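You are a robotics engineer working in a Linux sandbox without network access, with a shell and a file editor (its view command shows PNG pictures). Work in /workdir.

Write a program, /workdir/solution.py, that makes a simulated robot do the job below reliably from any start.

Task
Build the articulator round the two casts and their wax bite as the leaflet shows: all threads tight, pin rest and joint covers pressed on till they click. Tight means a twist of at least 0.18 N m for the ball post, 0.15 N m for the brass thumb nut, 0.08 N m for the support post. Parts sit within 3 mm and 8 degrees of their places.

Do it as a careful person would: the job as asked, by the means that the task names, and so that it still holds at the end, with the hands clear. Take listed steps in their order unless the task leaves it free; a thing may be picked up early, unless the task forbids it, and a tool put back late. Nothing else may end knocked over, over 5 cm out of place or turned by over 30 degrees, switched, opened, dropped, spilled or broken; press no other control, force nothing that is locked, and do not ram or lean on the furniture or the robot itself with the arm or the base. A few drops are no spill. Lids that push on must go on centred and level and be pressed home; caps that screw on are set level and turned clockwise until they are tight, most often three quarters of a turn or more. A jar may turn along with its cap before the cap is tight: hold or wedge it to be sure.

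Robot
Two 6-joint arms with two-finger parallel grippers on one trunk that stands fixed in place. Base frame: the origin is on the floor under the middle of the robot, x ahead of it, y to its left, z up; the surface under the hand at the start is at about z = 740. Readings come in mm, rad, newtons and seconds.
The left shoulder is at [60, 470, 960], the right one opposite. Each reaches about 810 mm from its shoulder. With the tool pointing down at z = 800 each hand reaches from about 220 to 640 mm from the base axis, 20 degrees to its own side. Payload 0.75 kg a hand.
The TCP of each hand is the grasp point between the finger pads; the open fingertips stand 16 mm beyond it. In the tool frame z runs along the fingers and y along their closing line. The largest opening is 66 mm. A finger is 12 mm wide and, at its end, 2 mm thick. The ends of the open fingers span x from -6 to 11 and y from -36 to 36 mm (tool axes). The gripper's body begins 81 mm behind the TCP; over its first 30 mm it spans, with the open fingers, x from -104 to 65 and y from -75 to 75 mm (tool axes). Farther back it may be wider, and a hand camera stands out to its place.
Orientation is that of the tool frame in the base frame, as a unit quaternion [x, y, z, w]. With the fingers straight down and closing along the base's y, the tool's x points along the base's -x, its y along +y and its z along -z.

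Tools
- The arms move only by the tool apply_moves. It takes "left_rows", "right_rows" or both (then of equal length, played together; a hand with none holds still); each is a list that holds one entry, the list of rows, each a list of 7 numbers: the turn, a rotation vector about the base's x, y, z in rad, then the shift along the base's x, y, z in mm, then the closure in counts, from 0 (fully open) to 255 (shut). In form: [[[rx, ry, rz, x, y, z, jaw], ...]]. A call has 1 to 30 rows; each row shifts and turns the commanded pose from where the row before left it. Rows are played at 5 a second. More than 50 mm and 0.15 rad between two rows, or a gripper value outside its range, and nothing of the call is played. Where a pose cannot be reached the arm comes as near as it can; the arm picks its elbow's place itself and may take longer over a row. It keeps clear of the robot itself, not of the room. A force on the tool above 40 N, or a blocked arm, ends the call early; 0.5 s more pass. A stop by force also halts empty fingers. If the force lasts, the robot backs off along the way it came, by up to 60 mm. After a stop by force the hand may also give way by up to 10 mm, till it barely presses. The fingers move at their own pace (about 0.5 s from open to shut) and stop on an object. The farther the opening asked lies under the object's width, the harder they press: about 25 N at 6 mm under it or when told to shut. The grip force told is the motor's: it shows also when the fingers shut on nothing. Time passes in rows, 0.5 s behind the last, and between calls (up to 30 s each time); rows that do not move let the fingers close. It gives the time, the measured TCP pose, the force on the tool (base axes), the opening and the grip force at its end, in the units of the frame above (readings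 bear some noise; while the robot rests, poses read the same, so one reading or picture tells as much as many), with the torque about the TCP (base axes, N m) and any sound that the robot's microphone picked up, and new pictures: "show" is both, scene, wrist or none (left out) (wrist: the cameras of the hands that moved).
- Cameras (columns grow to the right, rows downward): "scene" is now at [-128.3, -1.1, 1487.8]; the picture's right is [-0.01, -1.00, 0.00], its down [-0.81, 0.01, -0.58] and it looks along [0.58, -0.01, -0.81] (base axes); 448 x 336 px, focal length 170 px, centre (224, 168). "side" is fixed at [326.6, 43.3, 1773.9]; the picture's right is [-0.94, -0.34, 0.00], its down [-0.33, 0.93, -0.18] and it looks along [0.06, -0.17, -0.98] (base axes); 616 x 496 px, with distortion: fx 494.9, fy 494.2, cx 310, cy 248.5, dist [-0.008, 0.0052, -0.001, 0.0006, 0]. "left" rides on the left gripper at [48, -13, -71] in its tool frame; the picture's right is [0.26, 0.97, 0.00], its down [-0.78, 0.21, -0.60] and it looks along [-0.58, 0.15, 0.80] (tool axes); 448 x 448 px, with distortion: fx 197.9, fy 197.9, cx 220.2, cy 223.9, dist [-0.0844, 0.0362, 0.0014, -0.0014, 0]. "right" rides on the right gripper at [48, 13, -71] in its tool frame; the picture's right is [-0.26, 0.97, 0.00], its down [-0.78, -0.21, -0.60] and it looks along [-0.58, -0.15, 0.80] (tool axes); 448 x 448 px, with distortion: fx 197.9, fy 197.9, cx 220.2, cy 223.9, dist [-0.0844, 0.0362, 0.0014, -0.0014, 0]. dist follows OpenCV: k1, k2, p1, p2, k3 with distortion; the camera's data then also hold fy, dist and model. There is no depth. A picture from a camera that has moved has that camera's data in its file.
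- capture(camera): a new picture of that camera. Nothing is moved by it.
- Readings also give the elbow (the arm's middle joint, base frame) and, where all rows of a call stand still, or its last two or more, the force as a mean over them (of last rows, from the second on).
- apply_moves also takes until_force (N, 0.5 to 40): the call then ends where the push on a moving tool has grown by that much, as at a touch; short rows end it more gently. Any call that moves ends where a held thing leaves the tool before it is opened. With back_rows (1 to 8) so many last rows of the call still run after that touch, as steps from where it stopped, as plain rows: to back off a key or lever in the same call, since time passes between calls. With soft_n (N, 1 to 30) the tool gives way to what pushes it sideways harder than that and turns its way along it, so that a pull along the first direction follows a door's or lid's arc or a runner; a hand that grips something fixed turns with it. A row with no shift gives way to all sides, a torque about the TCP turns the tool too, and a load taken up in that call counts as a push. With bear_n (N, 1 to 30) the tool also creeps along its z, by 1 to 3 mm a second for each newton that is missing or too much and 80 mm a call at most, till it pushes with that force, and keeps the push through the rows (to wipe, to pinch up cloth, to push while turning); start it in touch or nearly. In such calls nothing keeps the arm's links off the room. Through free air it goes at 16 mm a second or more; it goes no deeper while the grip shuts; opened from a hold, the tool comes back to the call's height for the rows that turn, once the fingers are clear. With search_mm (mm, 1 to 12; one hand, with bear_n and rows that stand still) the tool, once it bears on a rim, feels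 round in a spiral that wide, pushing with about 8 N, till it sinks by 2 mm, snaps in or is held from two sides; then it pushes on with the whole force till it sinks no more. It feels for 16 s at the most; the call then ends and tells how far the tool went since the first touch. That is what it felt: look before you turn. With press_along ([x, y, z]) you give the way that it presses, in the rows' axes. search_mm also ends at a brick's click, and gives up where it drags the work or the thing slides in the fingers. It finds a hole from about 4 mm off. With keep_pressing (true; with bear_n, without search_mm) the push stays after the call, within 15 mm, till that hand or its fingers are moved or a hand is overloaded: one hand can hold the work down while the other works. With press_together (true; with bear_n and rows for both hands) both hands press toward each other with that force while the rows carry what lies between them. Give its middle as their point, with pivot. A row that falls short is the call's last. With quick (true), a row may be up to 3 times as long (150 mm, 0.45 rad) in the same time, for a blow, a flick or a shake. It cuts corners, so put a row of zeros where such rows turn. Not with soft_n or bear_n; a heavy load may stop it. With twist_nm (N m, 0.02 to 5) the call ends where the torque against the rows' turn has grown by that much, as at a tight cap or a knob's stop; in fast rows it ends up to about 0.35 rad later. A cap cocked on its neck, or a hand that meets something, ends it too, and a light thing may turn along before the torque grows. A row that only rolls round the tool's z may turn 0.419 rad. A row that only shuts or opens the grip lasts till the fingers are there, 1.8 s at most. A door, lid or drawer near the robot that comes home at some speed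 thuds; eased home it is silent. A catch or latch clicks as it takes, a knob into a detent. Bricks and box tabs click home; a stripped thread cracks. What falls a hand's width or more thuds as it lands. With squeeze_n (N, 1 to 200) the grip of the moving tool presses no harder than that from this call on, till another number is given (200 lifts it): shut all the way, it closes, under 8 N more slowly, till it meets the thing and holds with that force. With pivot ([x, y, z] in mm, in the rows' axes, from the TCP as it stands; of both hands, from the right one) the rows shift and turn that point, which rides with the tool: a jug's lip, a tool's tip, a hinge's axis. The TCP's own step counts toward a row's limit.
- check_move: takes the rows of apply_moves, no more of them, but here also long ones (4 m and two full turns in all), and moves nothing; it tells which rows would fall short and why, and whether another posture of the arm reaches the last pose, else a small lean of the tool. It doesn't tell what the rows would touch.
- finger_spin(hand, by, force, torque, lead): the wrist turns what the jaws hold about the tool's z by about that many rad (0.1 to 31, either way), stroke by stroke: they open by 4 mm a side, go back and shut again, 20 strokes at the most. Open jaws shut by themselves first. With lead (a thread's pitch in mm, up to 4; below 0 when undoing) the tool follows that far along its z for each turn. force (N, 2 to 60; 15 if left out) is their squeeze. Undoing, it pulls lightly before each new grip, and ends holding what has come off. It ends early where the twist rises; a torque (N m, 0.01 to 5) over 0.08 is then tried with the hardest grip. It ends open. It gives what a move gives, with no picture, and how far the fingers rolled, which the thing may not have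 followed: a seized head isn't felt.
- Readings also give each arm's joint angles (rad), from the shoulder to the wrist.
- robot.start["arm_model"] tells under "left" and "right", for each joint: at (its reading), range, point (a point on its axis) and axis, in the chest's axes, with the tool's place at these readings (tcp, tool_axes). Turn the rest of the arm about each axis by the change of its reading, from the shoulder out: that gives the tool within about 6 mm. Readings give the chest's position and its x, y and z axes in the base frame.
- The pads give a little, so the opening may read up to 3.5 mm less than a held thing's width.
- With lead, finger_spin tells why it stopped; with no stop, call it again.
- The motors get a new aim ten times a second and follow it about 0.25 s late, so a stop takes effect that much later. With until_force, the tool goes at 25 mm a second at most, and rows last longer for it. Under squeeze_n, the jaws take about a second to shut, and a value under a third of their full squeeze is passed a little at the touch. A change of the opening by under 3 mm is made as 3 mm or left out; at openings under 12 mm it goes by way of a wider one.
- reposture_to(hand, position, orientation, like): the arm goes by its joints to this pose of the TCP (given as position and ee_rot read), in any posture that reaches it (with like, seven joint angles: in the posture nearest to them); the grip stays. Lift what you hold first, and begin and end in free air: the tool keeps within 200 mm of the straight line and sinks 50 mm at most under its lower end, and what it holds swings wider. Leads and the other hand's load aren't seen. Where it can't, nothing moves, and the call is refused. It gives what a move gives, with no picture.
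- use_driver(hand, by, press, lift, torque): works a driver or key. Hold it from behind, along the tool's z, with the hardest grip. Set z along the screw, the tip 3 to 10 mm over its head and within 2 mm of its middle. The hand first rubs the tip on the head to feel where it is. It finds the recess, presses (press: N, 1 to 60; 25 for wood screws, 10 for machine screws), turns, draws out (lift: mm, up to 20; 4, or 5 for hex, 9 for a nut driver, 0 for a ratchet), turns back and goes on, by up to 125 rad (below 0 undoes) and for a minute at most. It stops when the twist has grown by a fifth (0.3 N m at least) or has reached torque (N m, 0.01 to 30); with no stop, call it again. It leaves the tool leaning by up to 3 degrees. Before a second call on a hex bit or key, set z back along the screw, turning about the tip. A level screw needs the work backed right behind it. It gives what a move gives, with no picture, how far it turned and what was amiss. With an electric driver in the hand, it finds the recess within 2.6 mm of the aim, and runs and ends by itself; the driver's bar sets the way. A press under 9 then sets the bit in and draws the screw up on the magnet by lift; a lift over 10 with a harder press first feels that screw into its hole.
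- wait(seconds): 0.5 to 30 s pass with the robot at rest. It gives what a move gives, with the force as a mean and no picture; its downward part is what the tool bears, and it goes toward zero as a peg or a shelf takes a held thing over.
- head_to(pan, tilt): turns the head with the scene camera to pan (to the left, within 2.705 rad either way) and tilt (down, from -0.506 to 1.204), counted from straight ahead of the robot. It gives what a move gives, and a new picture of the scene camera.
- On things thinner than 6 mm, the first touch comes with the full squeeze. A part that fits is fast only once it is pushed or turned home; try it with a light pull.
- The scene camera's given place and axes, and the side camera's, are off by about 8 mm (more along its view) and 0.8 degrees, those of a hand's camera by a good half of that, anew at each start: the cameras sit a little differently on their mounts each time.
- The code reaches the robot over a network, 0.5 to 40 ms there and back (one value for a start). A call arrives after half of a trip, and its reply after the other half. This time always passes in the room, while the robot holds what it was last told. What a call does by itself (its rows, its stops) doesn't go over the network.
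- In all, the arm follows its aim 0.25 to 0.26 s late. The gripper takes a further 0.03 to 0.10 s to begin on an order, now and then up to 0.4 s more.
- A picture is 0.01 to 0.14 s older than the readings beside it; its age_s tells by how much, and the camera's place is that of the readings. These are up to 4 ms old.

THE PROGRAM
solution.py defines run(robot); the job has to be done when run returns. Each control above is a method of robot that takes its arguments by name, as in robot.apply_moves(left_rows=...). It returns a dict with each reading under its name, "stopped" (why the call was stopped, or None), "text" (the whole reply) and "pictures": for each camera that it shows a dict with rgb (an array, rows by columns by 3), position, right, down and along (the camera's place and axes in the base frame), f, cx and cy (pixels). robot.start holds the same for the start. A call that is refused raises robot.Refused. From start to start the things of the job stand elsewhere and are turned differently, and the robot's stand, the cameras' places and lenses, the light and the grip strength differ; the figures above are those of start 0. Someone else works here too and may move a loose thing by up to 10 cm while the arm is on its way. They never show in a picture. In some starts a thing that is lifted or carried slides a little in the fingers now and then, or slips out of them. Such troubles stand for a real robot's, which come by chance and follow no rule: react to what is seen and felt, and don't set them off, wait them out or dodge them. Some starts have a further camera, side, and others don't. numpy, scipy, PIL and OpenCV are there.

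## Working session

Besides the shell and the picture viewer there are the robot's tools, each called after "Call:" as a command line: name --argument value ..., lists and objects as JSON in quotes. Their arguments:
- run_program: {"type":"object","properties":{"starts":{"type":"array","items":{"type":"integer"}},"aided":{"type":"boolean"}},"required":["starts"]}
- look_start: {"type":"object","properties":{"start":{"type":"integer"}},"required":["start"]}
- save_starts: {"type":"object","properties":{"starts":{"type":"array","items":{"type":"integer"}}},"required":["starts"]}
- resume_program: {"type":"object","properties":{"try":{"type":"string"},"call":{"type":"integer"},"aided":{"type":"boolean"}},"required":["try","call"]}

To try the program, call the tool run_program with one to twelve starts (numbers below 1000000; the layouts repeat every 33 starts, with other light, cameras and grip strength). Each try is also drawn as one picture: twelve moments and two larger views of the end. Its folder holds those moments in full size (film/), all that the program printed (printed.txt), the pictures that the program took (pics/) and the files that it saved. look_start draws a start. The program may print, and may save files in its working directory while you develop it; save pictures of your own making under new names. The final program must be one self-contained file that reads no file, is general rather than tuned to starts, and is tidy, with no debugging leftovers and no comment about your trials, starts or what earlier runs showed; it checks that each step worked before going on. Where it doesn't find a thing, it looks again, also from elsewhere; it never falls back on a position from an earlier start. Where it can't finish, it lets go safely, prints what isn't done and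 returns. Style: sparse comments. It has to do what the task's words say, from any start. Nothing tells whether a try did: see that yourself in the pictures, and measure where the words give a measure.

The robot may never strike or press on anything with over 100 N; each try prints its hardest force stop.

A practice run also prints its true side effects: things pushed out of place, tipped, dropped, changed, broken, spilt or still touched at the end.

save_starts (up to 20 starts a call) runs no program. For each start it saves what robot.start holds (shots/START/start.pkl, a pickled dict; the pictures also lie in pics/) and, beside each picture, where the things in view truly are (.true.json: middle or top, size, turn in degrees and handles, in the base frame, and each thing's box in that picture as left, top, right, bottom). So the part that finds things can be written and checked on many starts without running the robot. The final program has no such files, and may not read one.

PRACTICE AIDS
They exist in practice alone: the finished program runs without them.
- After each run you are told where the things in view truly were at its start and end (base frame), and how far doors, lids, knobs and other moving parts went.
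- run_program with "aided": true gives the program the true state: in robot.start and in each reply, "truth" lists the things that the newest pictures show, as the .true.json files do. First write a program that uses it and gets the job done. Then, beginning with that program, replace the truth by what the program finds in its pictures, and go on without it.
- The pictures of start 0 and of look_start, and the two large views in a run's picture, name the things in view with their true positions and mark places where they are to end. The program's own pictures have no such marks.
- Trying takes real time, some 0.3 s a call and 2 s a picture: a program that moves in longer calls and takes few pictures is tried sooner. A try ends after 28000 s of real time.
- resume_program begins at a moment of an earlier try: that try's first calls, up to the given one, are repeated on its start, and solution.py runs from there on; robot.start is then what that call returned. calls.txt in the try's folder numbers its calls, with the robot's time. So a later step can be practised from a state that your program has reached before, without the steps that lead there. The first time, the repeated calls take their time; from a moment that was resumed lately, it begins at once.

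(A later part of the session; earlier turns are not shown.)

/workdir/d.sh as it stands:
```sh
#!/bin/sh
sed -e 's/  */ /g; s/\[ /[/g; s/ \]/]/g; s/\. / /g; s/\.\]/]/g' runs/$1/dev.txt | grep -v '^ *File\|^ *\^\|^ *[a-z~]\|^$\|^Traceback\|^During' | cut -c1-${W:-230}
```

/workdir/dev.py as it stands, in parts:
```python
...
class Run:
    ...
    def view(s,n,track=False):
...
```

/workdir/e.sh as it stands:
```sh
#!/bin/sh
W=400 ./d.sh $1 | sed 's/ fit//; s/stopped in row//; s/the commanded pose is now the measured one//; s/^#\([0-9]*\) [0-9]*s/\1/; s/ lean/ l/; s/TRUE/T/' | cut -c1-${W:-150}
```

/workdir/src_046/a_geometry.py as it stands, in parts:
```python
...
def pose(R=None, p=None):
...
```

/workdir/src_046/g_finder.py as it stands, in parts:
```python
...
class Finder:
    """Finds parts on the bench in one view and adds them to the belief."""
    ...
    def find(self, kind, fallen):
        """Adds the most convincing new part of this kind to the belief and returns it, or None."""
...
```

```bash
cd /workdir; cat src/k_job.py | sed -n 330,610p
```

```text
    def orbit(self, arm, body, angles):
        """Joint readings that turn a gripped part clockwise by these angles, down its thread."""
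        centre = body.pose[:3, 3]
        start = shift(*-centre) @ arm.pose
        path = [arm.joints_at(shift(*centre - Z * PITCH * a / (2 * np.pi)) @ turn(Z, -a) @ start) for a in angles]
        if any(q is None for q in path):
            raise Trouble(f'the {body.kind} is out of reach')
        return path

    def stroke(self, arm, body, bearing):
        """Turns the part as far as the wrist goes, bearing on it. Tells whether it came to a stop."""
        path, limit = self.orbit(arm, body, np.arange(0.13, 2.7 - arm.q[5], 0.13)), STROKE_STOPS[body.kind]
        if bearing > 5:
            self.push(arm, arm.q, bearing, rows=3)
        for some in np.array_split(path, len(path) // 22 + 1):
            self.sync(arm)
            ended = self.play(arm, arm.rows_for(some, arm.jaw, bearing) + self.still(arm, 2), twist_nm=limit)
            self.note('stroke', arm, body, arm.q[5], self.twist(arm))
            if not ended or self.twist(arm) > limit + 0.02:
                return True
        return False

    def roll(self, arm, angle, pace, look=False):
        """Turns the wrist alone."""
        self.sync(arm)
        count = int(abs(angle) / pace) + 1
        arm.command = arm.command @ turn(Z, angle)
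        self.play(arm, [[*map(float, arm.command[:3, 2] * angle / count), 0, 0, 0, arm.jaw]] * count + self.still(arm, 2), look)

    def regrip(self, arm, body, angle):
        """Lets go of a screwed part and takes it anew with the wrist at this angle."""
        handle = HANDLES[body.kind]
        for _ in range(3):
            self.push(arm, arm.q, 0, rows=2)
            self.set_jaws(arm, handle.width + 22)
            self.go(arm, self.over(arm, body, handle.tips + 11), pace=6, last=3)
            self.shake(1)
            self.belief.loosen(body, spread(0, 0.7))
            self.roll(arm, angle - arm.q[5], 0.4, look=True)
            self.look(arm)
            for tolerance in (1.0, 1.3, 1.6):
                if self.base.lost:
                    raise Trouble(f'lost sight of the base under the {body.kind}')
                self.go(arm, self.over(arm, body, handle.tips), pace=5, look=True)
                if np.linalg.norm(between(arm.pose, self.over(arm, body, handle.tips))[:3]) < tolerance:
                    break
            self.set_jaws(arm, 0)
            self.note('regrip', arm, body)
            if abs(arm.width + 1 - handle.width) < 2:
                return
        raise Trouble(f'the {body.kind} could not be gripped')

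    def tighten(self, arm, needed, bearing):
        """Winds the wrist up against the part in small steps. Returns the twist that it reached."""
        if bearing:
            self.push(arm, arm.q, bearing, rows=3)
        twists = [0]
        while len(twists) < 15 and np.mean(twists[-2:]) < 1.15 * needed + 0.035:
            self.roll(arm, min(0.014 + 0.002 * len(twists), 0.03), 0.1)
            twists.append(self.twist(arm))
        self.note('tighten', arm, None, np.array(twists) * 100)
        return np.sort(twists)[-2:].mean()

    def shake(self, size):
        """Allows for the base's sliding and for the play of the keys, which adds up toward the top of the stack."""
        play, shares = size * spread(1, 0, 0, 2.5), {}
        for body in self.belief.bodies:
            if body.parent is self.base and body.kind not in FRAME:
                shares[body] = np.diag(play * min(body.local[2, 3] / 110, 1) * (1, 1, 0, 0, 0, body.kind in STACK))
                self.belief.loosen(body, 0.35 * play)
        self.belief.loosen_together(shares)
        self.belief.loosen(self.base, size * spread(1.5, 0, 0, 1.5))

    def take_on_thread(self, arm, body):
        self.give_way(arm)
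        arm.jaw = jaw_for(HANDLES[body.kind].width + 22)
        self.travel(arm, pose(downward(0.7), carry(body.pose, (0, 0, 60))))
        self.regrip(arm, body, -2.7)

    def square_up(self, arm, nut, block):
        """Slackens the gripped nut and turns the stack, which has crept round with it, back by its top block."""
        def choose():
            planner = Planner(self.belief, block)
            return planner.plan(arm, planner.picks(arm, block.pose, upright=True), block.pose)

        self.push(arm, arm.q, STACK_BEARING, rows=3)
        self.sync(arm)
        path = self.orbit(arm, nut, np.linspace(-0.1, -1.1, 11))
        self.play(arm, arm.rows_for(path, arm.jaw, STACK_BEARING) + self.still(arm, 2))
        self.push(arm, arm.q, 0, rows=2)
        arm.held = nut
        self.shake(0.4)
        self.release(arm, self.base)
        if self.pick(block, choose, lift=0):
            crept = yaw_of(inv(self.base.pose) @ block.pose)
            self.shake(1.5)
            self.follow(arm, self.orbit(arm, block, np.linspace(0, crept - DEG, 8)), free=False)
            self.release(arm, self.base, rise=60)
        self.note('squared', arm, block)
        self.take_on_thread(arm, nut)

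    def drive(self, arm, body):
        """Turns the gripped part in until it stops, and then tight. Tells whether the twist was felt."""
        needed, bearing, twists = TWISTS[body.kind], STACK_BEARING * (body.kind == 'nut'), [0]
        squarings = 2 * (body.kind == 'nut')
        for _ in range(16):
            stopped = self.stroke(arm, body, max(bearing, 4))
            if not stopped and body.local[2, 3] > seat_of(body)[2, 3] + 0.8:
                body.local = shift(z=-0.7) @ body.local
            self.regrip(arm, body, 0 if stopped else -2.7)
            if stopped and squarings and abs(yaw_of(self.last_seated('plaster').local)) > STACK_CREEP:
                squarings -= 1
                self.square_up(arm, body, self.last_seated('plaster'))
            elif stopped:
                twists.append(self.tighten(arm, needed, bearing))
            if twists[-1] > needed + 0.025 or np.sum(np.array(twists) > 0.7 * needed) > 2:
                break
        self.push(arm, arm.q, 0, rows=2)
        return twists[-1] > needed

    def press(self, arm, forces):
        """Presses down harder and harder, till something clicks."""
        for force in forces:
            if self.clicked or arm.command is None or arm.force[2] > 33:
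                break
            self.push(arm, arm.q, force)
            self.note('push', arm, None, force, arm.pose[:3, 3])
        self.push(arm, arm.q, 0, rows=3)

    def press_home(self, arm, body):
        """Presses on a cap with shut fingertips."""
        top = body.shape.height
        self.set_jaws(arm, 0)
        for height in (12, 4):
            self.go(arm, self.over(arm, body, top + height), look=True)
        self.go(arm, self.over(arm, body, top - 4), pace=1.5, last=1.5, free=False)
        self.press(arm, (6, 12, 17, 21, 24, 27))
        self.belief.loosen(body, spread(0.3, 2))
        self.shake(0.4)
        self.go(arm, shift(z=25) @ arm.pose, last=4)
        self.set_jaws(arm, 45, look=True)
        return self.look(arm)

    def sits(self, view, body, step, spin):
        """Whether the part that was just left is on its seat. In doubt it is looked at from other sides."""
        def on_seat():
            aside, height = self.offset(body, self.goal(step, spin))
            self.note('sits', arm, body, aside, height, body.lost)
            return not body.lost and aside < 5 and height < PROUD.get(step.kind, 0) * (step.kind in CAPS) + 3.3

        arm, above = view.arm, view.arm.pose
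        for swing in (0, 0.7, -0.7):
            T = pose(rot(Z * swing) @ above[:3, :3], above[:3, 3] + 15 * Z)
            if swing and Planner(self.belief, body).cost(arm, T, 0) < np.inf:
                self.give_way(arm)
                view = self.travel(arm, T)
            if body.fit is not None and body.fit < body.least_fit:
                view.recover(body)
            else:
                body.lost = False
            if on_seat():
                return True
        body.fallen = body.lost and body.kind in LYING
        if not self.seek(body, 6):
            self.belief.reset(body, self.base, step.seat @ spin, spread(0.5, 1, 0.5, 2))
            body.lost = body.fallen = False
            self.doubts.append(f'the {body.kind} was not seen on its seat')
            return True
        return on_seat()

    def bring(self, step, body):
        """Brings the part to its seat and keeps hold of it. Returns the arm and the part's spin."""
        if step.kind != 'rest' and len(self.seated) < 5:
            self.place_base()
        plan = self.fetch(step, body)
        self.heard.clear()
        try:
            (self.feed if step.kind == 'pin' else self.insert)(plan.arm, step, plan.spin)
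        except Trouble:
            if plan.arm.held is None and self.offset(body, self.goal(step, plan.spin))[0] < 5:
                self.belief.reset(body, self.base, shift(z=PROUD.get(step.kind, 0)) @ step.seat @ plan.spin, spread(1, 2, 1, 2))
            raise
        return plan.arm, plan.spin

    def set_on(self, step, body):
        """One attempt at a part that is laid or pressed on. Returns its pose on the base."""
        arm, spin = self.bring(step, body)
        if step.kind in CAPS:
            self.press(arm, (8, 13, 17))
        self.shake(0.4)
        view = self.release(arm, self.base)
        for _ in range(3):
            if not self.sits(view, body, step, spin):
                raise Trouble(f'the {step.kind} does not sit')
            if step.kind not in CAPS or self.clicked:
                break
            view = self.press_home(arm, body)
        if step.kind in CAPS and not self.clicked:
            self.doubts.append(f'the {step.kind} did not click')
        self.note('SEATED', arm, body, *self.offset(body, self.goal(step, spin)))
        return step.seat @ spin

    def screw_on(self, step, body):
        """One attempt at a screwed part, which may stand on its thread already. Returns its pose on the base."""
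        arm = self.arms['right']
        if body.parent is not self.base:
            holder, spin = self.bring(step, body)
            self.belief.hand_over(body, self.base, spread(0.3, 1, 0.5, 0))
            start = inv(self.base.pose) @ shift(z=PROUD[step.kind]) @ self.goal(step, spin)
            self.belief.expect(body, self.base, start, spread(0.3, 1, 0.3, 90))
            if holder is not arm or tilt_of(arm.pose) > 5 * DEG:
                self.release(holder, self.base)
        if arm.held is None:
            self.take_on_thread(arm, body)
        arm.held = None
        if not self.drive(arm, body):
            self.doubts.append(f'the {step.kind} may not be tight')
        arm.held = body
        self.shake(0.4)
        self.release(arm, self.base)
        self.note('SEATED', arm, body, *self.offset(body, self.goal(step, np.eye(4))))
        return step.seat @ turn(Z, yaw_of(body.local))

    def withdraw(self, step):
        """Lifts the hands out of the work and puts down what they hold."""
        for arm in self.arms.values():
            body = arm.held
            if body is self.base or body is not None and body.pose[2, 3] < TABLE + 4:
                self.release(arm, Bench)
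            elif body is not None:
                clear = (self.base.pose @ step.seat)[2, 3] + step.entry + 12 - body.pose[2, 3]
                self.go(arm, self.raised(arm, shift(z=np.clip(clear, 3, step.entry + 15)) @ arm.pose, 0), pace=5, last=2, look=True)
                self.put_down(arm, self.spare_place(arm))
            elif way_length(arm.pose, PARKED[arm.side]) > 40:
                self.sync(arm)
                self.set_jaws(arm, min(arm.width + 12, OPEN))
                self.go(arm, self.raised(arm, shift(z=40) @ arm.pose, 0), last=4)

    def fit(self, step):
        body = min(self.loose(step.kind), key=lambda body: np.linalg.norm(body.pose[:3, 3] - SHOULDER['right']))
        for attempts_left in reversed(range(5)):
            try:
                self.locate(self.base)
                self.locate(body)
                for part in self.loose():
                    if part.fallen and part.parent is Bench:
                        self.stand_up(part)
                self.seated[body] = (self.screw_on if step.kind in SCREWED else self.set_on)(step, body)
                break
            except Trouble as trouble:
                self.note('TROUBLE', None, body, trouble)
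                with suppress(Trouble):
                    self.withdraw(step)
                if not attempts_left:
                    raise trouble
                self.base.lost = True  # So it is looked at afresh from above.
        self.belief.loosen(body, spread(0.2, 2, 1, 0))
        self.belief.expect(body, self.base, self.seated[body], spread(0.6, 0.2, 0.2, 3))

    def park(self):
        for arm in self.arms.values():
            with suppress(Trouble):
                if arm.held is None and way_length(arm.pose, PARKED[arm.side]) > 40:
                    self.travel(arm, PARKED[arm.side], look=False)


def run(robot):
    job = Job(robot)
    try:
        job.survey()
        for step in STEPS:
            job.fit(step)
    except (Trouble, robot.Refused) as trouble:
        left = Counter(step.kind for step in STEPS) - Counter(body.kind for body in job.seated)
        job.doubts.append(f'{trouble}; not fitted: ' + ', '.join(left.elements()))
    job.park()
    print('Not done: ' + '; '.join(job.doubts) if job.doubts else 'The articulator is built.')
```

```bash
cd /workdir; cat src/h_planner.py src/i_rig.py
```

```text
# ---------------------------------------------------------------- choosing grips and free spots

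Handle = namedtuple('Handle', 'y tips width turns')
HANDLES = {
    'rest': Handle(0, 4, 34, 1), 'pillar': Handle(0, 48, 20, 1),
    'bar': Handle(0, 3, 24, 1), 'ball': Handle(0, 4.5, 25.5, 1), 'green': Handle(0, 2.5, 56, 12),
    'plaster': Handle(6, 5, 58, 2), 'lower': Handle(6, 3.5, 58, 2), 'wax': Handle(10, 2.5, 58, 2),
    'upper': Handle(6, 13, 58, 2), 'red': Handle(0, 2.5, 56, 12), 'arm': Handle(28, 2.5, 27, 2),
    'support': Handle(0, 7, 18, 1), 'nut': Handle(0, 5.5, 29.5, 1), 'pin': Handle(0, 114, 16, 1),
    'cover': Handle(0, 4.5, 25.5, 1),
}
ARM_BOSS = Handle(NOSE_Y, 12, 19.6, 24)
NOWHERE = np.zeros((0, 2))
SETTLES_FROM = {'pin': [0], 'pillar': [0], 'support': [0, 12], 'green': [0, 60, 68, 75], 'red': [0, 40, 50, 60],
                **dict.fromkeys(CASTS, [-25])}
LEANS = np.array([0, 10, -10, 18, -20, 26, 33, 40, 46]) * DEG
HAND_CLOUD = np.vstack([PALM.cloud, carry(shift(y=8), FINGERS[1].cloud), carry(shift(y=-8), FINGERS[-1].cloud)])[::5]
HAND_CORNERS = np.vstack([PALM.corners, carry(shift(y=33), FINGERS[1].corners), carry(shift(y=-33), FINGERS[-1].corners)])


def spins(kind):
    """The turns that leave a part alike."""
    count = 24 if kind in ROUND else 2 if kind in ('bar', 'green', 'red') else 1
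    return [turn(Z, 2 * np.pi * k / count) for k in range(count)]


def hand_clearance(T, opening, points):
    local = carry(inv(T), points)
    local = local[(np.abs(local - (-20, 0, -110)) < (115, 105, 160)).all(1)]
    folded = np.c_[local[:, 0], np.abs(local[:, 1]) - opening / 2, local[:, 2]]
    return min(FINGERS[1].distance(folded[local[:, 2] > -100]), PALM.distance(local[local[:, 2] < -30]), 30)


def behind_bench(T):
    """How far the hand reaches into the space where the leaflet leans, behind the parts."""
    corners = carry(T, HAND_CORNERS)
    return (corners[:, 0] - 0.42 * (corners[:, 2] - TABLE)).max() - max(LEAFLET_X, T[0, 3] + 22)


Plan = namedtuple('Plan', 'cost arm handle grip spin way', defaults=[None] * 5)


class Planner:
    """Works on the parts as they stand now, for the moving of one of them."""

    def __init__(self, belief, body, handle=None, also=(), skip=()):
        self.belief, self.body, self.handle = belief, body, handle or body and HANDLES[body.kind]
        things = [(other.shape, other.pose) for other in belief.bodies
                  if other not in (body, *skip) and not isinstance(other.parent, Arm)] + belief.holders
        self.points = np.vstack([*(carry(T, shape.cloud) for shape, T in things), *also, np.zeros((1, 3))])

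    def cost(self, arm, T, lift):
        """What speaks against this tool pose and the way straight up from it."""
        cost = 0
        for pose_ in (T, shift(z=lift) @ T):
            q = arm.joints_at(pose_)
            if q is None or (q < JOINT_MIN).any() or (q > JOINT_MAX).any():
                return np.inf
            cost += 0.1 * q[5] ** 2 + 0.15 * q[3] ** 2 + 4 * max(0.95 - q[2], 0) + 2 * max(0.6 - q[4], 0)
        if behind_bench(T) > 0 or carry(T, PALM.corners)[:, 2].min() < TABLE + 8:
            return np.inf
        near = self.points[np.linalg.norm(self.points - T[:3, 3], axis=1) < 260]
        above = near[near[:, 2] > carry(T, (3, 0, 16))[2] + 1.5]
        opening = min(self.handle.width + 16, OPEN)
        room = min(hand_clearance(shift(z=h) @ T, opening, above) for h in np.arange(0, lift + 30, 15))
        return np.inf if room < 1.5 else cost + 12 / room

    def best_spin(self, arm, T, grip, lift):
        return min(((self.cost(arm, T @ spin @ grip, lift), spin) for spin in spins(self.body.kind)), key=itemgetter(0))

    def grips(self, upright):
        """Tool poses in the part's frame, with what speaks against each."""
        kind, handle = self.body.kind, self.handle
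        for lean, k in product(LEANS[:1 if upright else None], range(handle.turns)):
            R = downward(2 * np.pi * k / handle.turns + np.pi / 2 * (kind != 'bar'), lean)
            height = handle.tips + 5 * np.cos(lean) + 5.5 * abs(np.sin(lean))
            grip = pose(R, [0, handle.y, height] - R @ PAD)
            if PALM.distance(carry(inv(grip), self.body.shape.corners)) > 5:
                yield grip, 4 * abs(lean) + 3 * (k and handle.turns == 2)

    def picks(self, arm, start, upright=False):
        """The grips that can be taken on the part at this pose, each with its cost and the spin that suits it."""
        found = []
        for grip, cost in self.grips(upright):
            extra, spin = self.best_spin(arm, start, grip, 40)
            if extra < np.inf:
                found.append((cost + extra, grip, spin))
        return found

    def plan(self, arm, picks, goal, lift=40):
        """The best way to bring the part to the goal with one of these picks, or None."""
        best = Plan(np.inf)
        for cost, grip, spin in picks:
            if cost < best.cost:
                extra, goal_spin = self.best_spin(arm, goal, grip, lift)
                if cost + extra < best.cost:
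                    best = Plan(cost + extra, arm, self.handle, spin @ grip, goal_spin @ inv(spin))
        return best if best.arm else None

    def free_spots(self, bench, keep_clear):
        """Poses on bare bench that leave room round the part, with a cost for being cramped or far."""
        body, tree = self.body, cKDTree(np.vstack([self.points[:, :2], keep_clear]))
        outline = body.shape.cloud[::5] * (1, 1, 0)
        spots = []
        for yaw in yaw_of(body.pose) + np.array([0] if body.kind in ROUND else [0, -25, 25, -50, 50]) * DEG:
            offsets = carry(turn(Z, yaw), outline)[:, :2]
            for place in BENCH_GRID[::2, ::2][bench[::2, ::2]]:
                if bench[cells(place + offsets)].all():
                    room = tree.query(place + offsets)[0].min()
                    if room > 14:
                        way = np.linalg.norm(place - body.pose[:2, 3]) + 60 * abs(yaw - yaw_of(body.pose))
                        spots.append((60 / min(room, 45) + way / 150, pose(rot(Z * yaw), [*place, TABLE])))
        return sorted(spots, key=lambda spot: spot[0])


class Righting(Planner):
    """Plans for a part that has fallen over: the fingers close level and may lean any way to its axis."""

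    def grips(self, upright):
        if self.handle is not HANDLES[self.body.kind]:
            yield pose(rot(X * np.pi / 2), Z * self.handle.width / 2) @ pose(p=-PAD), 0
            return
        yaws = (90, -90) if self.body.kind in CASTS else (90,)
        for yaw, lean in product(yaws, range(-180, 180, 8 if self.body.kind in ROUND else 3)):
            R = downward(yaw * DEG, lean * DEG)
            yield pose(R, (0, self.handle.y, self.handle.tips + 3) - R @ PAD), 0

    def cost(self, arm, T, lift):
        lower_tip = carry(T, FINGERTIPS)[2] - abs(T[2, 1]) * (self.handle.width / 2 + 10)
        if abs(T[2, 1]) > (0.3 if lower_tip > TABLE + 2 else 0.132) or T[2, 2] > -0.45:
            return np.inf
        looking_up = max((T @ arm.mount)[2, 2] + 0.5, 0)
        return super().cost(arm, T, lift) + 3 * tilt_of(T) ** 2 + 10 * abs(T[2, 1]) + 4 * looking_up

    def poses(self, place, tilt):
        """The part resting at that place with this tilt, turned every way that keeps it clear of the others."""
        shape = self.body.shape
        near = self.points[np.linalg.norm(self.points - place, axis=1) < 120]
        for yaw in np.arange(0, 360, 30 if tilt % 180 or self.body.kind not in ROUND else 360) * DEG:
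            T = resting(shape, yaw, tilt * DEG, place[2])
            T = shift(*(place - carry(T, Z * shape.height / 2))[:2]) @ T
            if not tilt or shape.distance(carry(inv(T), near)) > 12:
                yield T

    def to_any(self, picks, goals):
        plans = [plan._replace(way=[goal @ plan.spin]) for goal in goals for arm in picks
                 if (plan := self.plan(arm, picks[arm], goal))]
        return min(plans, key=itemgetter(0), default=None)

    def first_of(self, picks, tilts, places):
        plans = (self.to_any(picks, self.poses(place, tilt)) for tilt, place in product(tilts, places))
        return next(filter(None, plans), None)

    def roomy_places(self):
        """Places spread over the bench, those with most room and at the right arm's easiest reach first."""
        tree, inland = cKDTree(self.points[:, :2]), cv2.erode(np.uint8(self.belief.bench), np.ones((9, 9))) > 0
        places = [spot[:3, 3] for _, spot in self.free_spots(inland, NOWHERE)]
        places.sort(key=lambda place: abs(np.linalg.norm((place - SHOULDER['right'])[:2]) - 420) / 5
                    - min(tree.query(place[:2])[0], 70))
        chosen = []
        for place in places:
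            if all(np.linalg.norm(place - other) > 50 for other in chosen):
                chosen.append(place)
        return chosen[:24]

    def roomier(self, picks, places):
        """A plan that lays the part, tilted as it is, where the right hand has the widest choice of grips."""
        T, sidewise = self.body.pose, Righting(self.belief, self.body)
        tilt = round(np.copysign(np.arccos(T[2, 2].clip(-1, 1)), T[2, 1]) / DEG)
        goals = [goal for place in places[:12] for goal in list(self.poses(place, tilt))[::2]]
        goals.sort(key=lambda goal: -len(sidewise.picks(self.belief.arms[-1], goal)))
        return next(filter(None, (self.to_any(picks, [goal]) for goal in goals)), None)

    def next_move(self):
        """A plan that stands the part up, or lays it where that can be done next, or just where there is more room."""
        body, arms, places = self.body, self.belief.arms, self.roomy_places()
        home, tilts = [body.home[:3, 3]] * (body.kind == 'pin'), SETTLES_FROM.get(body.kind, (0, 15, 30))
        picks, sidewise = {arm: self.picks(arm, body.pose) for arm in arms}, Righting(self.belief, body)
        if not any(picks.values()):
            return None
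        if plan := self.first_of(picks, tilts, home or places):
            return plan
        halfway = (-90, -103) if body.kind in CASTS else [90 if body.pose[2, 2] > -0.9 else 110] * (body.kind in ROUND)
        for tilt, place in product(halfway, places):
            for T in self.poses(place, tilt):
                if plan := self.to_any(picks, [T]):
                    later = T @ turn(X, (LYING[body.kind].tilts[-1] - tilt) * DEG)
                    if sidewise.first_of({arm: sidewise.picks(arm, later) for arm in arms}, tilts, home or [place]):
                        return plan
        return self.roomier(picks, places)


# ---------------------------------------------------------------- moving and looking

PARKED = {'left': pose(downward(-0.3), [330, 330, 1000]), 'right': pose(downward(), [360, -480, 980])}


def jaw_for(opening):
    return int(np.clip(round(255 * (1 - opening / OPEN)), 0, 255))


def way_length(A, B):
    step = between(A, B)
    return max(np.linalg.norm(step[:3]), 260 * np.linalg.norm(step[3:]))


def eased(length, pace, last):
    """Shares of a way for rows that speed up to `pace` mm and slow down to `last` mm."""
    done, step, shares = 0, pace / 4, []
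    while done < length - 1e-6:
        step = min(pace, 2 * step, max((length - done) / 2, last))
        done = min(done + step, length)
        shares.append(done / length)
    return shares or [1]


class Rig:
    """The robot's calls, with the belief kept up to date."""

    def __init__(self, robot):
        self.robot, self.reply, self.active, self.heard = robot, robot.start, None, set()
        self.arms = {side: Arm(side, robot.start) for side in SHOULDER}
        self.belief = Belief(list(self.arms.values()))

    @property
    def clicked(self):
        return bool(self.heard & {'snap', 'click'})

    def call(self, name, **arguments):
        self.reply = getattr(self.robot, name)(**arguments)
        self.heard |= {sound for sound in ('snap', 'click', 'pop') if sound in self.reply.get('heard', '')}
        for arm in self.arms.values():
            before = arm.q
            arm.read(self.reply)
            self.belief.fade(arm, before)
        return self.reply

    def sync(self, arm):
        """Makes the commanded pose known again, where a stop of either arm may have shifted it."""
        if arm.command is None or arm is not self.active:
            T = chain(arm.side, (arm.lead(arm.q, 0) + arm.lead(arm.q, 1)) / 2)[0]
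            self.call('reposture_to', hand=arm.side, position=T[:3, 3].tolist(),
                      orientation=Rotation.from_matrix(T[:3, :3]).as_quat().tolist())
            arm.command, self.active = T, arm

    def play(self, arm, rows, picture=False, **options):
        """Plays the rows and tells whether all of them ran."""
        for first in range(0, len(rows), 30):
            show = {'show': 'wrist'} if picture and first + 30 >= len(rows) else {}
            self.call('apply_moves', **{arm.side + '_rows': [rows[first:first + 30]]}, **show, **options)
            stopped = self.reply['stopped']
            if stopped:
                arm.command = None
                self.call('wait', seconds=1)
            if arm.held is not None and (arm.width < 5 or 'left the tool' in str(stopped)):
                self.let_slip(arm)
            if arm.command is None:
                return False
        return True

    def let_slip(self, arm):
        """Notes that the held part is gone from the hand and lies somewhere below."""
        body, arm.held = arm.held, None
        floor = body.home[2, 3] if np.linalg.norm((body.pose - body.home)[:2, 3]) < 12 else TABLE
        self.belief.reset(body, Bench, pose(rot(Z * yaw_of(body.pose)), [*body.pose[:2, 3], floor]), spread(5, 0.1, 0.1, 5))
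        body.lost, body.fallen = True, body.kind in LYING
        raise Trouble(f'the {body.kind} slipped out')

    def still(self, arm, count):
        return [[0, 0, 0, 0, 0, 0, arm.jaw]] * count

    def straight(self, arm, A, B, pace, last):
        path = [arm.joints_at(moved(A, between(A, B) * share)) for share in eased(way_length(A, B), pace, last)]
        if any(q is None for q in path):
            raise Trouble('out of reach')
        return path

    def follow(self, arm, path, look=False, free=True):
        """Runs through joint readings. In free air, what it misses by at the end teaches it the joints' lag."""
        self.sync(arm)
        if not self.play(arm, arm.rows_for(path, arm.jaw) + self.still(arm, 2), look):
            raise Trouble('a move was stopped')
        if free:
            arm.learn_lag(path[-1])
        return self.look(arm) if look else None

    def go(self, arm, T, pace=15, last=0.5, look=False, free=True):
        return self.follow(arm, self.straight(arm, arm.pose, T, pace, last), look, free)

    def push(self, arm, q, force, rows=5, look=False):
        """Aims the joints so far past q that the tool presses straight down there with about this force."""
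        self.sync(arm)
        aim = arm.lead(q + arm.give(q, force), arm.give(q, 1) < 0 if force else arm.heading)
        start, end = arm.command, chain(arm.side, aim)[0]
        steps = [row for share in np.linspace(0, 1, rows + 1)[1:]
                 for row in arm.rows_to(moved(start, between(start, end) * share), arm.jaw)]
        self.play(arm, steps + self.still(arm, 3), look)

    def look(self, arm):
        if arm.side not in self.reply['pictures']:
            self.reply['pictures'].update(self.robot.capture(camera=arm.side)['pictures'])
        view = View(self.belief, arm, Picture(self.reply['pictures'].pop(arm.side)))
        view.track()
        for body in self.belief.bodies:
            if body.lost and body.fit is not None:
                view.recover(body)
        return view

    def search(self, view):
        finder = Finder(view)
        finder.find_missing()
        return finder

    @staticmethod
    def raised(arm, T, height):
        """The pose at that height, drawn toward the shoulder as far as the reach demands."""
        T = shift(z=max(height - T[2, 3], 0)) @ T
        inward = unit((SHOULDER[arm.side] - T[:3, 3]) * (1, 1, 0))
        while (q := arm.joints_at(T)) is None or q[2] < 0.5:
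            T = pose(p=3 * inward) @ T
        return T

    def travel(self, arm, T, look=True, pace=36):
        """Goes up, across and down to a pose, no higher than the parts on the way demand."""
        points = Planner(self.belief, arm.held).points
        start, arm.command = arm.pose, None
        for height in max(start[2, 3], T[2, 3]) + np.arange(0, 201, 20):
            A, B = self.raised(arm, start, height), self.raised(arm, T, height)
            a, b = arm.joints_at(A), arm.joints_at(B)
            length = max(way_length(A, B), 330 * np.abs(b - a).max())
            across = [a + (b - a) * share for share in eased(length, pace, 3)]
            if all(self.room(arm, arm.pose_at(q), points) > np.clip(5 + way / 5, 0, 22) for q in across
                   if (way := np.linalg.norm(q - a) / np.linalg.norm(b - a + 1e-9) * length) < length - 1):
                break
        path = (self.straight(arm, start, A, 30, 8) if way_length(start, A) > 2 else []) + across
        path += self.straight(arm, B, T, 25, 1.5) if way_length(B, T) > 0.5 else [b]
        return self.follow(arm, path, look)

    @staticmethod
    def room(arm, T, points):
        points = points[np.linalg.norm(points - T[:3, 3], axis=1) < 270]
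        room = min(hand_clearance(T, OPEN * (1 - arm.jaw / 255) if arm.held is None else arm.width, points),
                   T[2, 3] - TABLE - 20, carry(T, PALM.corners)[:, 2].min() - TABLE)
        if arm.held is not None:
            shape, where = arm.held.shape, T @ arm.held.local
            local = carry(inv(where), points)
            room = min(room, np.maximum(shape.low - local, local - shape.high).max(1).min(initial=99),
                       where[2, 3] - TABLE)
        return room

    def set_jaws(self, arm, opening, look=False, **options):
        arm.jaw = jaw_for(opening)
        self.play(arm, self.still(arm, 4), look, **options)
```

```bash
cd /workdir; ls runs | tail -14; W=150 ./e.sh 046_start153 | head -30; cat t37.py t24.py; cat runs/046_start153/calls.txt | cut -c1-120 | head -60; ls runs/046_start153/pics | head -50
```

```text
044_start133
045_start133
046_start135
046_start138
046_start152
046_start153
046_start154
046_start156
046_start157
046_start158
046_start160
046_start161
046_start163
046_start164
SURVEY 48 missing ['pillar'] []
<run_path>.Trouble: some parts were not found
import dev
from dev import *
dev.DEBUG=True
kind=sys.argv[1]
for a in sys.argv[2:]:
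    s,ns=a.split(':');r=Run(s)
    for n in map(int,ns.split(',')):
        v=r.view(n,True);j=v.job
        for b in j.loose(kind): b.lost=b.fallen=True
        print(n);t0=time.time();b=Finder(v).find(kind,True);print('  ->',b and (b.pose[:3,3],round(np.arccos(b.pose[2,2])/DEG)),round(time.time()-t0,1))
from dev import *
out=[]
for a in sys.argv[1:]:
    s,ns=a.split(':');r=Run(s)
    for n in map(int,ns.split(',')):
        v=r.view(n,False);out.append(cv2.cvtColor(v.picture.rgb.astype(np.uint8),cv2.COLOR_RGB2BGR)[::-1,::-1])
while len(out)%3: out.append(out[0]*0)
cv2.imwrite('v/a.png',np.vstack([np.hstack(out[i:i+3]) for i in range(0,len(out),3)]))
1 1.3 s reposture_to
2 6.0 s apply_moves
3 6.8 s reposture_to
4 11.7 s apply_moves
5 13.9 s reposture_to
6 17.6 s apply_moves
7 19.4 s reposture_to
8 22.5 s apply_moves
9 23.7 s reposture_to
10 27.3 s apply_moves
11 29.6 s reposture_to
12 32.3 s apply_moves
13 33.9 s reposture_to
14 38.4 s apply_moves
15 39.1 s reposture_to
16 43.9 s apply_moves
17 46.9 s reposture_to
18 50.3 s apply_moves
19 53.0 s reposture_to
20 57.3 s apply_moves
21 58.0 s reposture_to
22 63.6 s apply_moves
23 64.6 s reposture_to
24 67.9 s apply_moves
25 68.9 s reposture_to
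26 72.2 s apply_moves
27 73.4 s reposture_to
28 76.7 s apply_moves
29 77.9 s reposture_to
30 84.4 s apply_moves
31 85.7 s reposture_to
32 89.0 s apply_moves
33 90.1 s reposture_to
34 93.4 s apply_moves
35 94.6 s reposture_to
36 97.8 s apply_moves
37 99.0 s reposture_to
38 103.5 s apply_moves
39 104.2 s reposture_to
40 109.4 s apply_moves
41 111.3 s reposture_to
42 114.8 s apply_moves
43 116.1 s reposture_to
44 119.7 s apply_moves
45 120.8 s reposture_to
46 124.2 s apply_moves
47 125.2 s reposture_to
48 128.6 s apply_moves
49 129.5 s reposture_to
50 133.0 s apply_moves
000_left.json
000_left.png
000_right.json
000_right.png
000_scene.json
000_scene.png
000_side.json
000_side.png
005_right.json
005_right.png
008_right.json
008_right.png
011_right.json
011_right.png
014_right.json
014_right.png
017_right.json
017_right.png
022_left.json
022_left.png
025_left.json
025_left.png
031_right.json
031_right.png
034_right.json
034_right.png
037_right.json
037_right.png
039_right.json
039_right.png
042_right.json
042_right.png
045_right.json
045_right.png
048_right.json
048_right.png
050_right.json
050_right.png
056_left.json
056_left.png
059_left.json
059_left.png
062_left.json
062_left.png
064_left.json
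064_left.png
067_left.json
067_left.png
```

```bash
cd /workdir; cat dev.py; cat devtail.py; ls runs/046_start153 | head -40
```

```text
import glob,pickle,json,time,sys,os
from vu import crop,sheet
for _f in sorted(glob.glob('/workdir/src/[a-z]_*.py')): exec(compile(open(_f).read(),_f,'exec'))
np.set_printoptions(precision=2,suppress=True,linewidth=200)
KIND={'articulator base':'base','pillar':'pillar','cross bar':'bar','green mounting plate':'green','plaster block':'plaster','lower cast':'lower','wax bite':'wax','upper cast':'upper','red mounting plate':'red','upper arm':'arm','guide pin':'pin','ball post':'ball','pin rest':'rest'}
def truth_pose(x):
    k=KIND[x['name']];s=SHAPES[k];R=rot(Z*x['yaw']*DEG);m=(s.low+s.high)/2;m[2]=0
    return k,pose(R,np.r_[x['centre'][:2],x['foot_top_z'][0]]-R@m)
def truths(s):
    t={}
    for c in ('side','scene','left','right'):
        f=f'/workdir/shots/{s%33}/pics/000_{c}.true.json'
        if os.path.exists(f):
            for x in json.load(open(f))['things']:
                if x['name'] in KIND: t[(x['name'],tuple(x['centre']))]=x
    return [truth_pose(x) for x in t.values()]
def replies(d):
    log=pickle.load(open(d+'/log.pkl','rb'));nums=sorted({int(os.path.basename(f)[:3]) for f in glob.glob(d+'/pics/*.png')})
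    k=0
    for n,kw,o in log:
        if o['pictures']:
            for h,p in o['pictures'].items(): p['rgb']=cv2.imread(f'{d}/pics/{nums[k]:03d}_{h}.png')[:,:,::-1]
            k+=1
    return log
def overlay(pic,E,s=2,box=(0,0,448,448),g=.8):
    a=crop(pic.rgb.astype(np.uint8),*box,s,g,0)
    for i in range(len(E.owner)):
        p=(E.pixel[i]-box[:2]+.5)*s;ok=E.found[i] and abs(E.offset[i])<1
        col=((0,255,0) if E.known[i] else (255,255,0)) if ok else ((0,0,255) if E.found[i] else (255,0,255))
        cv2.circle(a,tuple((p*16).astype(int)),16 if s>=2 else 8,col,-1,cv2.LINE_AA,4)
    return a[::-1,::-1].copy()
def show(view,**kw):
    E=view.edges([b for b in view.belief.bodies]);E.measure(2.);return overlay(view.picture,E,**kw)
S7=[0,4,5,7,9,11,14,16,20,23,27,30]

exec(open('/workdir/devtail.py').read().split('class Logged')[0].split('def truth_pose')[0])
_t=open('/workdir/devtail.py').read();exec(_t[_t.index('def freeze'):_t.index('def checkpoint')])
def load_all(f):
    out=[]
    with open(f,'rb') as h:
        while h.peek(1): out.append(pickle.load(h))
    return out[0] if isinstance(out[0],list) else out
class Run:
    def __init__(s,run):
        s.d=d=sorted(glob.glob(f'/workdir/runs/{run}*'))[0] if not os.path.isdir(f'/workdir/runs/{run}') else f'/workdir/runs/{run}'
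        s.L=load_all(d+'/looks.pkl');s.log=pickle.load(open(d+'/log.pkl','rb'))
        fs=sorted(glob.glob(d+'/pics/*.png'),key=lambda f:(int(os.path.basename(f).split('_')[0]),f));s.first=min(l[0] for l in s.L);n0=s.L[-1][0]
        pics=[(i,h) for i,(n,kw,o) in enumerate(s.log) if i for h in sorted(o['pictures'])]
        s.file=dict(zip(pics,fs[-len(pics):]));s.off=s.L[-1][0]-max(i for i,h in pics)
        if s.L[0][0]==0: s.off=0;s.file[0,'right']=d+'/pics/000_right.png'
    def view(s,n,track=False):
        n_,side,st,pd=[l for l in s.L if l[0]==n][-1]
        class R: start=s.log[0][2]
        R.start={**R.start};j=Job(R);st=dict(st);st['P']=st['P'].astype(float);thaw(j,st)
        rgb=cv2.imread(s.file[n-s.off,side])[:,:,::-1]
        pic=Picture(dict(rgb=rgb,f=pd['focal'][0],fy=pd['focal'][1],cx=pd['centre'][0],cy=pd['centre'][1],dist=pd['dist']))
        v=View(j.belief,j.arms[side],pic);v.job=j
        if track:v.track()
        return v
    def truth(s,n,kind):
        return [x for x in s.log[n-s.off][2].get('truth',[]) if KIND.get(x['name'],x['name'])==kind]
np.set_printoptions(precision=2,suppress=True,linewidth=200)
def commands(r,side='right'):
    T=None;out={}
    for i,(n,kw,o) in enumerate(r.log):
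        if n=='reposture_to' and kw['hand']==side: T=pose(Rotation.from_quat(kw['orientation']).as_matrix(),kw['position'])
        elif n=='apply_moves' and side+'_rows' in kw and T is not None:
            for row in kw[side+'_rows'][0]: T=moved(T,np.r_[row[3:6],row[:3]])
        if o.get('stopped') or n=='finger_spin': T=None
        for l in r.L:
            if l[0]==i+r.off and l[2]: T=l[2]['arms'][side=='right']['command']
        if T is not None and 'time' in o: out[i+r.off]=(joints_for(side,T),Arm(side,o).q,o)
    return out

import pickle, os, sys, glob, time as _time, traceback
np.set_printoptions(precision=1,suppress=True,linewidth=250)
KIND={'articulator base':'base','pillar':'pillar','cross bar':'bar','green mounting plate':'green','plaster block':'plaster','lower cast':'lower','wax bite':'wax','upper cast':'upper','red mounting plate':'red','upper arm':'arm','guide pin':'pin','ball post':'ball','pin rest':'rest'}
def truth_pose(x):
    k=KIND[x['name']];s=SHAPES[k];R=rot(Z*x['yaw']*DEG);m=(s.low+s.high)/2
    return k,pose(R,np.array(x['centre'])-R@m),x['tilt'],x['foot_top_z']
class Logged:
    def __init__(s,robot):
        s._r=robot;s.start=robot.start;s.Refused=robot.Refused;s.log=[('start',{},s.slim(robot.start))];s.n=0;s.truth={};s.file=open('dev.txt','w',buffering=1)
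    @staticmethod
    def slim(o):
        o=dict(o);o['pictures']={k:{**p,'rgb':None} for k,p in o.get('pictures',{}).items()};return o
    def __getattr__(s,name):
        f=getattr(s._r,name)
        def call(**kw):
            s.n+=1
            o=f(**kw);s.log.append((name,kw,s.slim(o)));s.heard=o.get('heard')
            extra=[l for l in o['text'].split('\n') if not l.startswith(('time','left','right','chest','head','stops so far','stopped','taken'))]
            if o.get('stopped') or extra: print(f'  #{s.n} {name}',{k:v for k,v in kw.items() if 'rows' not in k},'STOP',o.get('stopped'),extra,file=s.file)
            if o.get('truth'): s.truth=[truth_pose(x) for x in o['truth'] if x['name'] in KIND];s.raw=o['truth']
            return o
        return call
def dev_note(self,tag,arm=None,body=None,*a):
    r=self.robot;txt=f'#{r.n} {self.reply["time"]:.0f}s {tag}'
    if body is not None:
        base=self.base.pose;L=inv(base)@body.pose if np.linalg.norm(between(base,body.pose)[:2])<100 and body.kind!='base' else None
        txt+=f' {body.kind} fit {body.fit if body.fit is None else round(body.fit,2)}'
        T=body.pose if L is None else L
        txt+=f' {"W" if L is None else "B"}{T[:3,3]} y{yaw_of(T)/DEG:.1f} t{tilt_of(T)/DEG:.1f}'
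        c=[x for x in r.truth if x[0]==body.kind];tb=[x for x in r.truth if x[0]=='base']
        if c and r.log[-1][2].get('truth'):
            x=min(c,key=lambda x:np.linalg.norm(between(x[1],body.pose)[:3]));T=x[1] if L is None or not tb else inv(tb[0][1])@x[1]
            txt+=f' TRUE{T[:3,3]} y{yaw_of(T)/DEG:.0f} t{x[2]}'
    if arm is not None: txt+=f' {arm.side[0]} w{arm.width:.1f} lean{tilt_of(arm.pose)/DEG:.0f} F{arm.force.round()}'
    print(txt,*[np.round(v,2) if isinstance(v,(float,np.ndarray)) else v for v in a],file=r.file)
Handling.note=dev_note
def freeze(job):
    B=job.belief;idx={id(m):i for i,m in enumerate(B.arms+B.bodies)};ref=lambda m:None if m is None else -1 if m is Bench else idx[id(m)]
    return dict(P=B.P.copy(),fixtures=[('pin' if s is HOLDERS['pin'] else 'pillar',T) for s,T in B.holders],arms=[{**{k:(v.copy() if isinstance(v,np.ndarray) else v) for k,v in vars(a).items()},'held':ref(a.held)} for a in B.arms],
        bodies=[{**{k:v for k,v in vars(b).items() if k!='shape'},'parent':ref(b.parent)} for b in B.bodies],bench=B.bench.copy(),seated=[(ref(b),T) for b,T in job.seated.items()],n=job.robot.n)
def thaw(job,d):
    B=job.belief;B.P=d['P'].copy();B.holders=[(HOLDERS[f[0]],f[1]) if isinstance(f,tuple) else (s:=HOLDERS['pin' if f[:,2].max()>775 else 'pillar'],shift(*(f[0]-s.cloud[0]))) for f in d.get('fixtures',[('pin',shift(579,186,740)),('pillar',shift(526,185,740)),('pillar',shift(474,185,740))])];B.bodies=[Body(b['kind'],b['local']) for b in d['bodies']];M=B.arms+B.bodies;ref=lambda i:None if i is None else Bench if i<0 else M[i]
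    for a,v in zip(B.arms,d['arms']): vars(a).update({k:(x.copy() if isinstance(x,np.ndarray) else x) for k,x in v.items()});a.held=ref(v['held'])
    for b,v in zip(B.bodies,d['bodies']): vars(b).update(v);b.parent=ref(v['parent'])
    B.bench=np.pad(d['bench'],((0,0),(0,BENCH_GRID.shape[1]-d['bench'].shape[1]))) if d['bench'] is not None else (BENCH_GRID[...,0]>305)&(BENCH_GRID[...,0]<655);job.seated={ref(x[0]):x[1] for x in d['seated'] if isinstance(x,tuple)}
def checkpoint(job,tag):
    pickle.dump((tag,freeze(job)),open(f'ck_{job.reply["time"]:.1f}_{job.reply["right_position"][0]:.1f}.pkl','wb'));print(f'CHECKPOINT {tag} call {job.robot.n}',file=job.robot.file)
def resumed(job):
    job.active=None
    if job.reply['time']==0: return None
    fs=sorted(glob.glob(f'/workdir/runs/*/ck_{job.reply["time"]:.1f}_*.pkl'))
    c=[pickle.load(open(f,'rb')) for f in fs]
    tag,d=min(c,key=lambda x:np.linalg.norm(x[1]['arms'][1]['reading'][:3,3]-job.reply['right_position']))
    thaw(job,d);job.robot.n=d['n'];return tag
_look=Rig.look
def dev_look(self,arm):
    try:
        st=freeze(self);st['P']=st['P'].astype(np.float32)
    except Exception: st=None
    v=_look(self,arm)
    with open('looks.pkl','ab') as f: pickle.dump((self.robot.n,arm.side,st,{k:x for k,x in vars(v.picture).items() if k not in('rgb','soft')}),f)
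    return v
Rig.look=dev_look
def run(robot):
    robot=Logged(robot)
    try: main(robot)
    except Exception: traceback.print_exc(file=robot.file);print(traceback.format_exc()[-300:])
    finally: pickle.dump(robot.log,open('log.pkl','wb'))
def report(job):
    r=job.robot;T={}
    for n,kw,o in r.log:
        for x in o.get('truth') or []:
            if x['name'] in KIND: k,P,_,_=truth_pose(x);T[k,round(P[0,3]/15),round(P[1,3]/15)]=P
    out=[]
    for b in job.belief.bodies:
        c=[P for (k,_,_),P in T.items() if k==b.kind]
        if c:
            P=min(c,key=lambda P:np.linalg.norm(between(P,b.pose)[:2]));d=between(P,b.pose);y=0 if b.kind in ROUND else wrap(d[5],PERIODS.get(b.kind,2*np.pi))/DEG
            if np.linalg.norm(d[:2])>9 or abs(y)>4 and b.kind not in BOSSES: out.append(f'{b.kind} off {d[:2].round()} {y:.0f}')
    kinds=[b.kind for b in job.belief.bodies if not b.lost]
    print('SURVEY',r.n,'missing',[k for k,c in COUNTS.items() if kinds.count(k)<c],out,file=r.file)
calls.txt
dev.txt
film
film.png
log.pkl
looks.pkl
pics
printed.txt
solution.py
```

```bash
cd /workdir; cat > t43.py <<'E'
import dev
from dev import *
dev.DEBUG=True
r=Run(sys.argv[1]);kind=sys.argv[2]
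ns=[l[0] for l in r.L if l[1]=='left'];print(ns)
for n in ns:
    v=r.view(n,True);j=v.job
    print(n,[(b.pose[:2,3].round(),b.lost) for b in j.belief.bodies if b.kind==kind])
    f=Finder(v)
    while (b:=f.find(kind,False)): print('  ->',b.pose[:3,3])
E
python t43.py 046_start153 pillar
```

```text
[16, 18, 40, 42, 44, 46, 48]
16 []
   shine [-1.11 -1.04 -0.87] -0.2781806
   try pillar [504.  82.] 0 0.53 [0.45 0.13 1.   0.61 0.08]
   shine [-1.1  -0.09 -0.  ] -0.016813517
   try pillar [550.  34.] 0 0.36 [0.45 0.08 1.   0.7  0.82]
   shine [-0.5  -0.25 -0.15] -0.2996726
   try pillar [487. 192.] 0 0.41 [0.64 0.55 1.   0.47 1.  ]
   shine [-1.09 -0.09 -0.  ] -0.016389608
   try pillar [551.  30.] 0 0.39 [0.45 0.59 1.   0.71 0.82]
   shine [-1.05 -0.24 -0.05] -0.9267235
   try pillar [543.  89.] 0 0.37 [0.31 0.42 1.   0.37 0.87]
   shine [-1.08 -0.13 -0.  ] -0.0520401
   try pillar [565. 115.] 0 0.41 [0.35 0.75 1.   0.88 0.8 ]
   shine [-0.49 -0.33 -0.16] -0.30290723
   try pillar [539. 189.] 0 0.4 [0.65 0.48 1.   0.4  1.  ]
   shine [-0.91 -0.55 -0.28] -0.2918961
   try pillar [562. 176.] 0 0.37 [0.36 0.67 1.   0.64 1.  ]
   shine [-0.5  -0.25 -0.15] -0.2996726
  -> [486.89 191.55 746.  ]
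   shine [-1.11 -1.04 -0.89] -0.27855158
   try pillar [508.  78.] 0 0.56 [0.37 0.13 1.   0.63 0.07]
   shine [-1.1 -0.1 -0. ] -0.01773405
   try pillar [552.  27.] 0 0.36 [0.44 0.09 1.   0.72 0.81]
   shine [-1.1 -0.1 -0. ] -0.017528534
   try pillar [551.  26.] 0 0.41 [0.45 0.54 1.   0.72 0.81]
   shine [-1.06 -0.26 -0.06] -0.9107537
   try pillar [544.  92.] 0 0.37 [0.26 0.36 1.   0.36 0.84]
   shine [-1.08 -0.13 -0.  ] -0.0475111
   try pillar [568. 112.] 0 0.43 [0.46 0.72 1.   0.88 0.8 ]
   shine [-0.49 -0.33 -0.16] -0.31414127
   try pillar [538. 190.] 0 0.41 [0.67 0.53 1.   0.4  1.  ]
   shine [-0.91 -0.56 -0.28] -0.29921818
   try pillar [568. 181.] 0 0.38 [0.32 0.68 1.   0.62 1.  ]
   shine [-0.49 -0.33 -0.16] -0.31414127
  -> [538.36 189.58 746.  ]
   shine [-1.12 -1.04 -0.9 ] -0.2836995
   try pillar [510.  76.] 0 0.55 [0.3  0.14 1.   0.63 0.08]
   shine [-1.1 -0.1 -0. ] -0.017261028
   try pillar [552.  25.] 0 0.35 [0.52 0.08 1.   0.73 0.81]
   shine [-1.1  -0.11 -0.  ] -0.016616344
   try pillar [552.  25.] 0 0.42 [0.47 0.58 1.   0.73 0.81]
   shine [-1.06 -0.25 -0.05] -0.8686037
   try pillar [545.  92.] 0 0.41 [0.25 0.26 1.   0.36 0.84]
   shine [-1.08 -0.14  0.  ] -0.050529003
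   try pillar [567. 111.] 0 0.4 [0.32 0.76 1.   0.88 0.8 ]
   shine [-0.91 -0.56 -0.28] -0.28665876
   try pillar [566. 179.] 0 0.39 [0.23 0.71 1.   0.62 1.  ]
18 []
   shine [-0.64 -0.18  0.1 ] -0.26326203
   try pillar [470. 175.] 0 0.57 [0.7  0.78 1.   0.33 1.  ]
   shine [-1.03 -0.15 -0.1 ] -0.15399861
   try pillar [543.  33.] 0 0.38 [0.34 0.21 1.   0.63 0.86]
   shine [-0.39 -0.26 -0.1 ] -0.3485794
   try pillar [513. 174.] 0 0.48 [0.53 0.54 1.   0.27 1.  ]
   shine [-1.14 -0.43 -0.12] -0.17861986
   try pillar [555.  35.] 0 0.49 [0.41 0.84 1.   0.57 0.66]
   shine [-1.1  -0.25  0.02] -0.019068003
   try pillar [556. 114.] 0 0.39 [0.26 0.61 1.   0.86 0.77]
   shine [-0.64 -0.18  0.1 ] -0.26326203
  -> [470.3  175.33 746.  ]
   shine [-1.02 -0.14 -0.1 ] -0.15414166
   try pillar [547.  34.] 0 0.35 [0.22 0.23 1.   0.64 0.86]
   shine [-1.12 -0.25 -0.1 ] -0.6584213
   try pillar [548.  43.] 0 0.31 [0.17 0.13 1.   0.38 0.69]
   shine [-0.41 -0.26 -0.1 ] -0.32567596
   try pillar [519. 178.] 0 0.53 [0.55 0.62 1.   0.26 1.  ]
   shine [-1.14 -0.34 -0.11] -0.17097163
   try pillar [560.  36.] 0 0.53 [0.47 0.91 1.   0.58 0.71]
   shine [-1.1  -0.22  0.03] -0.015725613
   try pillar [565. 117.] 0 0.45 [0.34 0.62 1.   0.86 0.77]
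   shine [-0.4  -0.2  -0.02] 0.03754425
   try pillar [674. 100.] 0 0.32 [0.22 0.59 1.   0.41 1.  ]
40 [(array([478., 181.]), False)]
   shine [-0.97 -0.66 -0.24] -0.23829079
   try pillar [529. 173.] 0 0.43 [0.55 0.76 0.62 0.52 1.  ]
42 [(array([476., 187.]), False)]
   shine [-0.71 -0.33 -0.05] -0.12394643
   try pillar [ 450. -176.] 0 0.34 [0.29 0.4  0.65 0.67 0.6 ]
   shine [-1.09 -0.67 -0.03] -0.2048142
   try pillar [531. -37.] 0 0.3 [0.27 0.31 1.   0.71 0.6 ]
   shine [-1.1  -0.69 -0.35] -0.27773118
   try pillar [544. -52.] 0 0.36 [0.3  0.32 1.   0.64 0.61]
   shine [-0.83 -0.39 -0.14] -0.49415183
   try pillar [567. -81.] 0 0.33 [0.3  0.   1.   0.46 0.91]
   shine [-1.04 -0.98 -0.79] -0.4131837
   try pillar [ 562. -106.] 0 0.49 [0.35 0.21 1.   0.47 0.11]
44 [(array([475., 189.]), np.False_)]
   shine [-1.22 -0.31 -0.12] -0.1670351
   try pillar [489. 146.] 0 0.33 [0.12 0.02 1.   0.95 0.79]
   shine [-0.53 -0.33 -0.22] -0.37339258
   try pillar [527. 190.] 0 0.49 [0.56 0.76 1.   0.4  1.  ]
46 [(array([475., 189.]), np.False_)]
   shine [-0.97 -0.63 -0.37] -0.3176024
   try pillar [544. 204.] 0 0.46 [0.46 0.   1.   0.7  1.  ]
48 [(array([475., 189.]), np.False_)]
```

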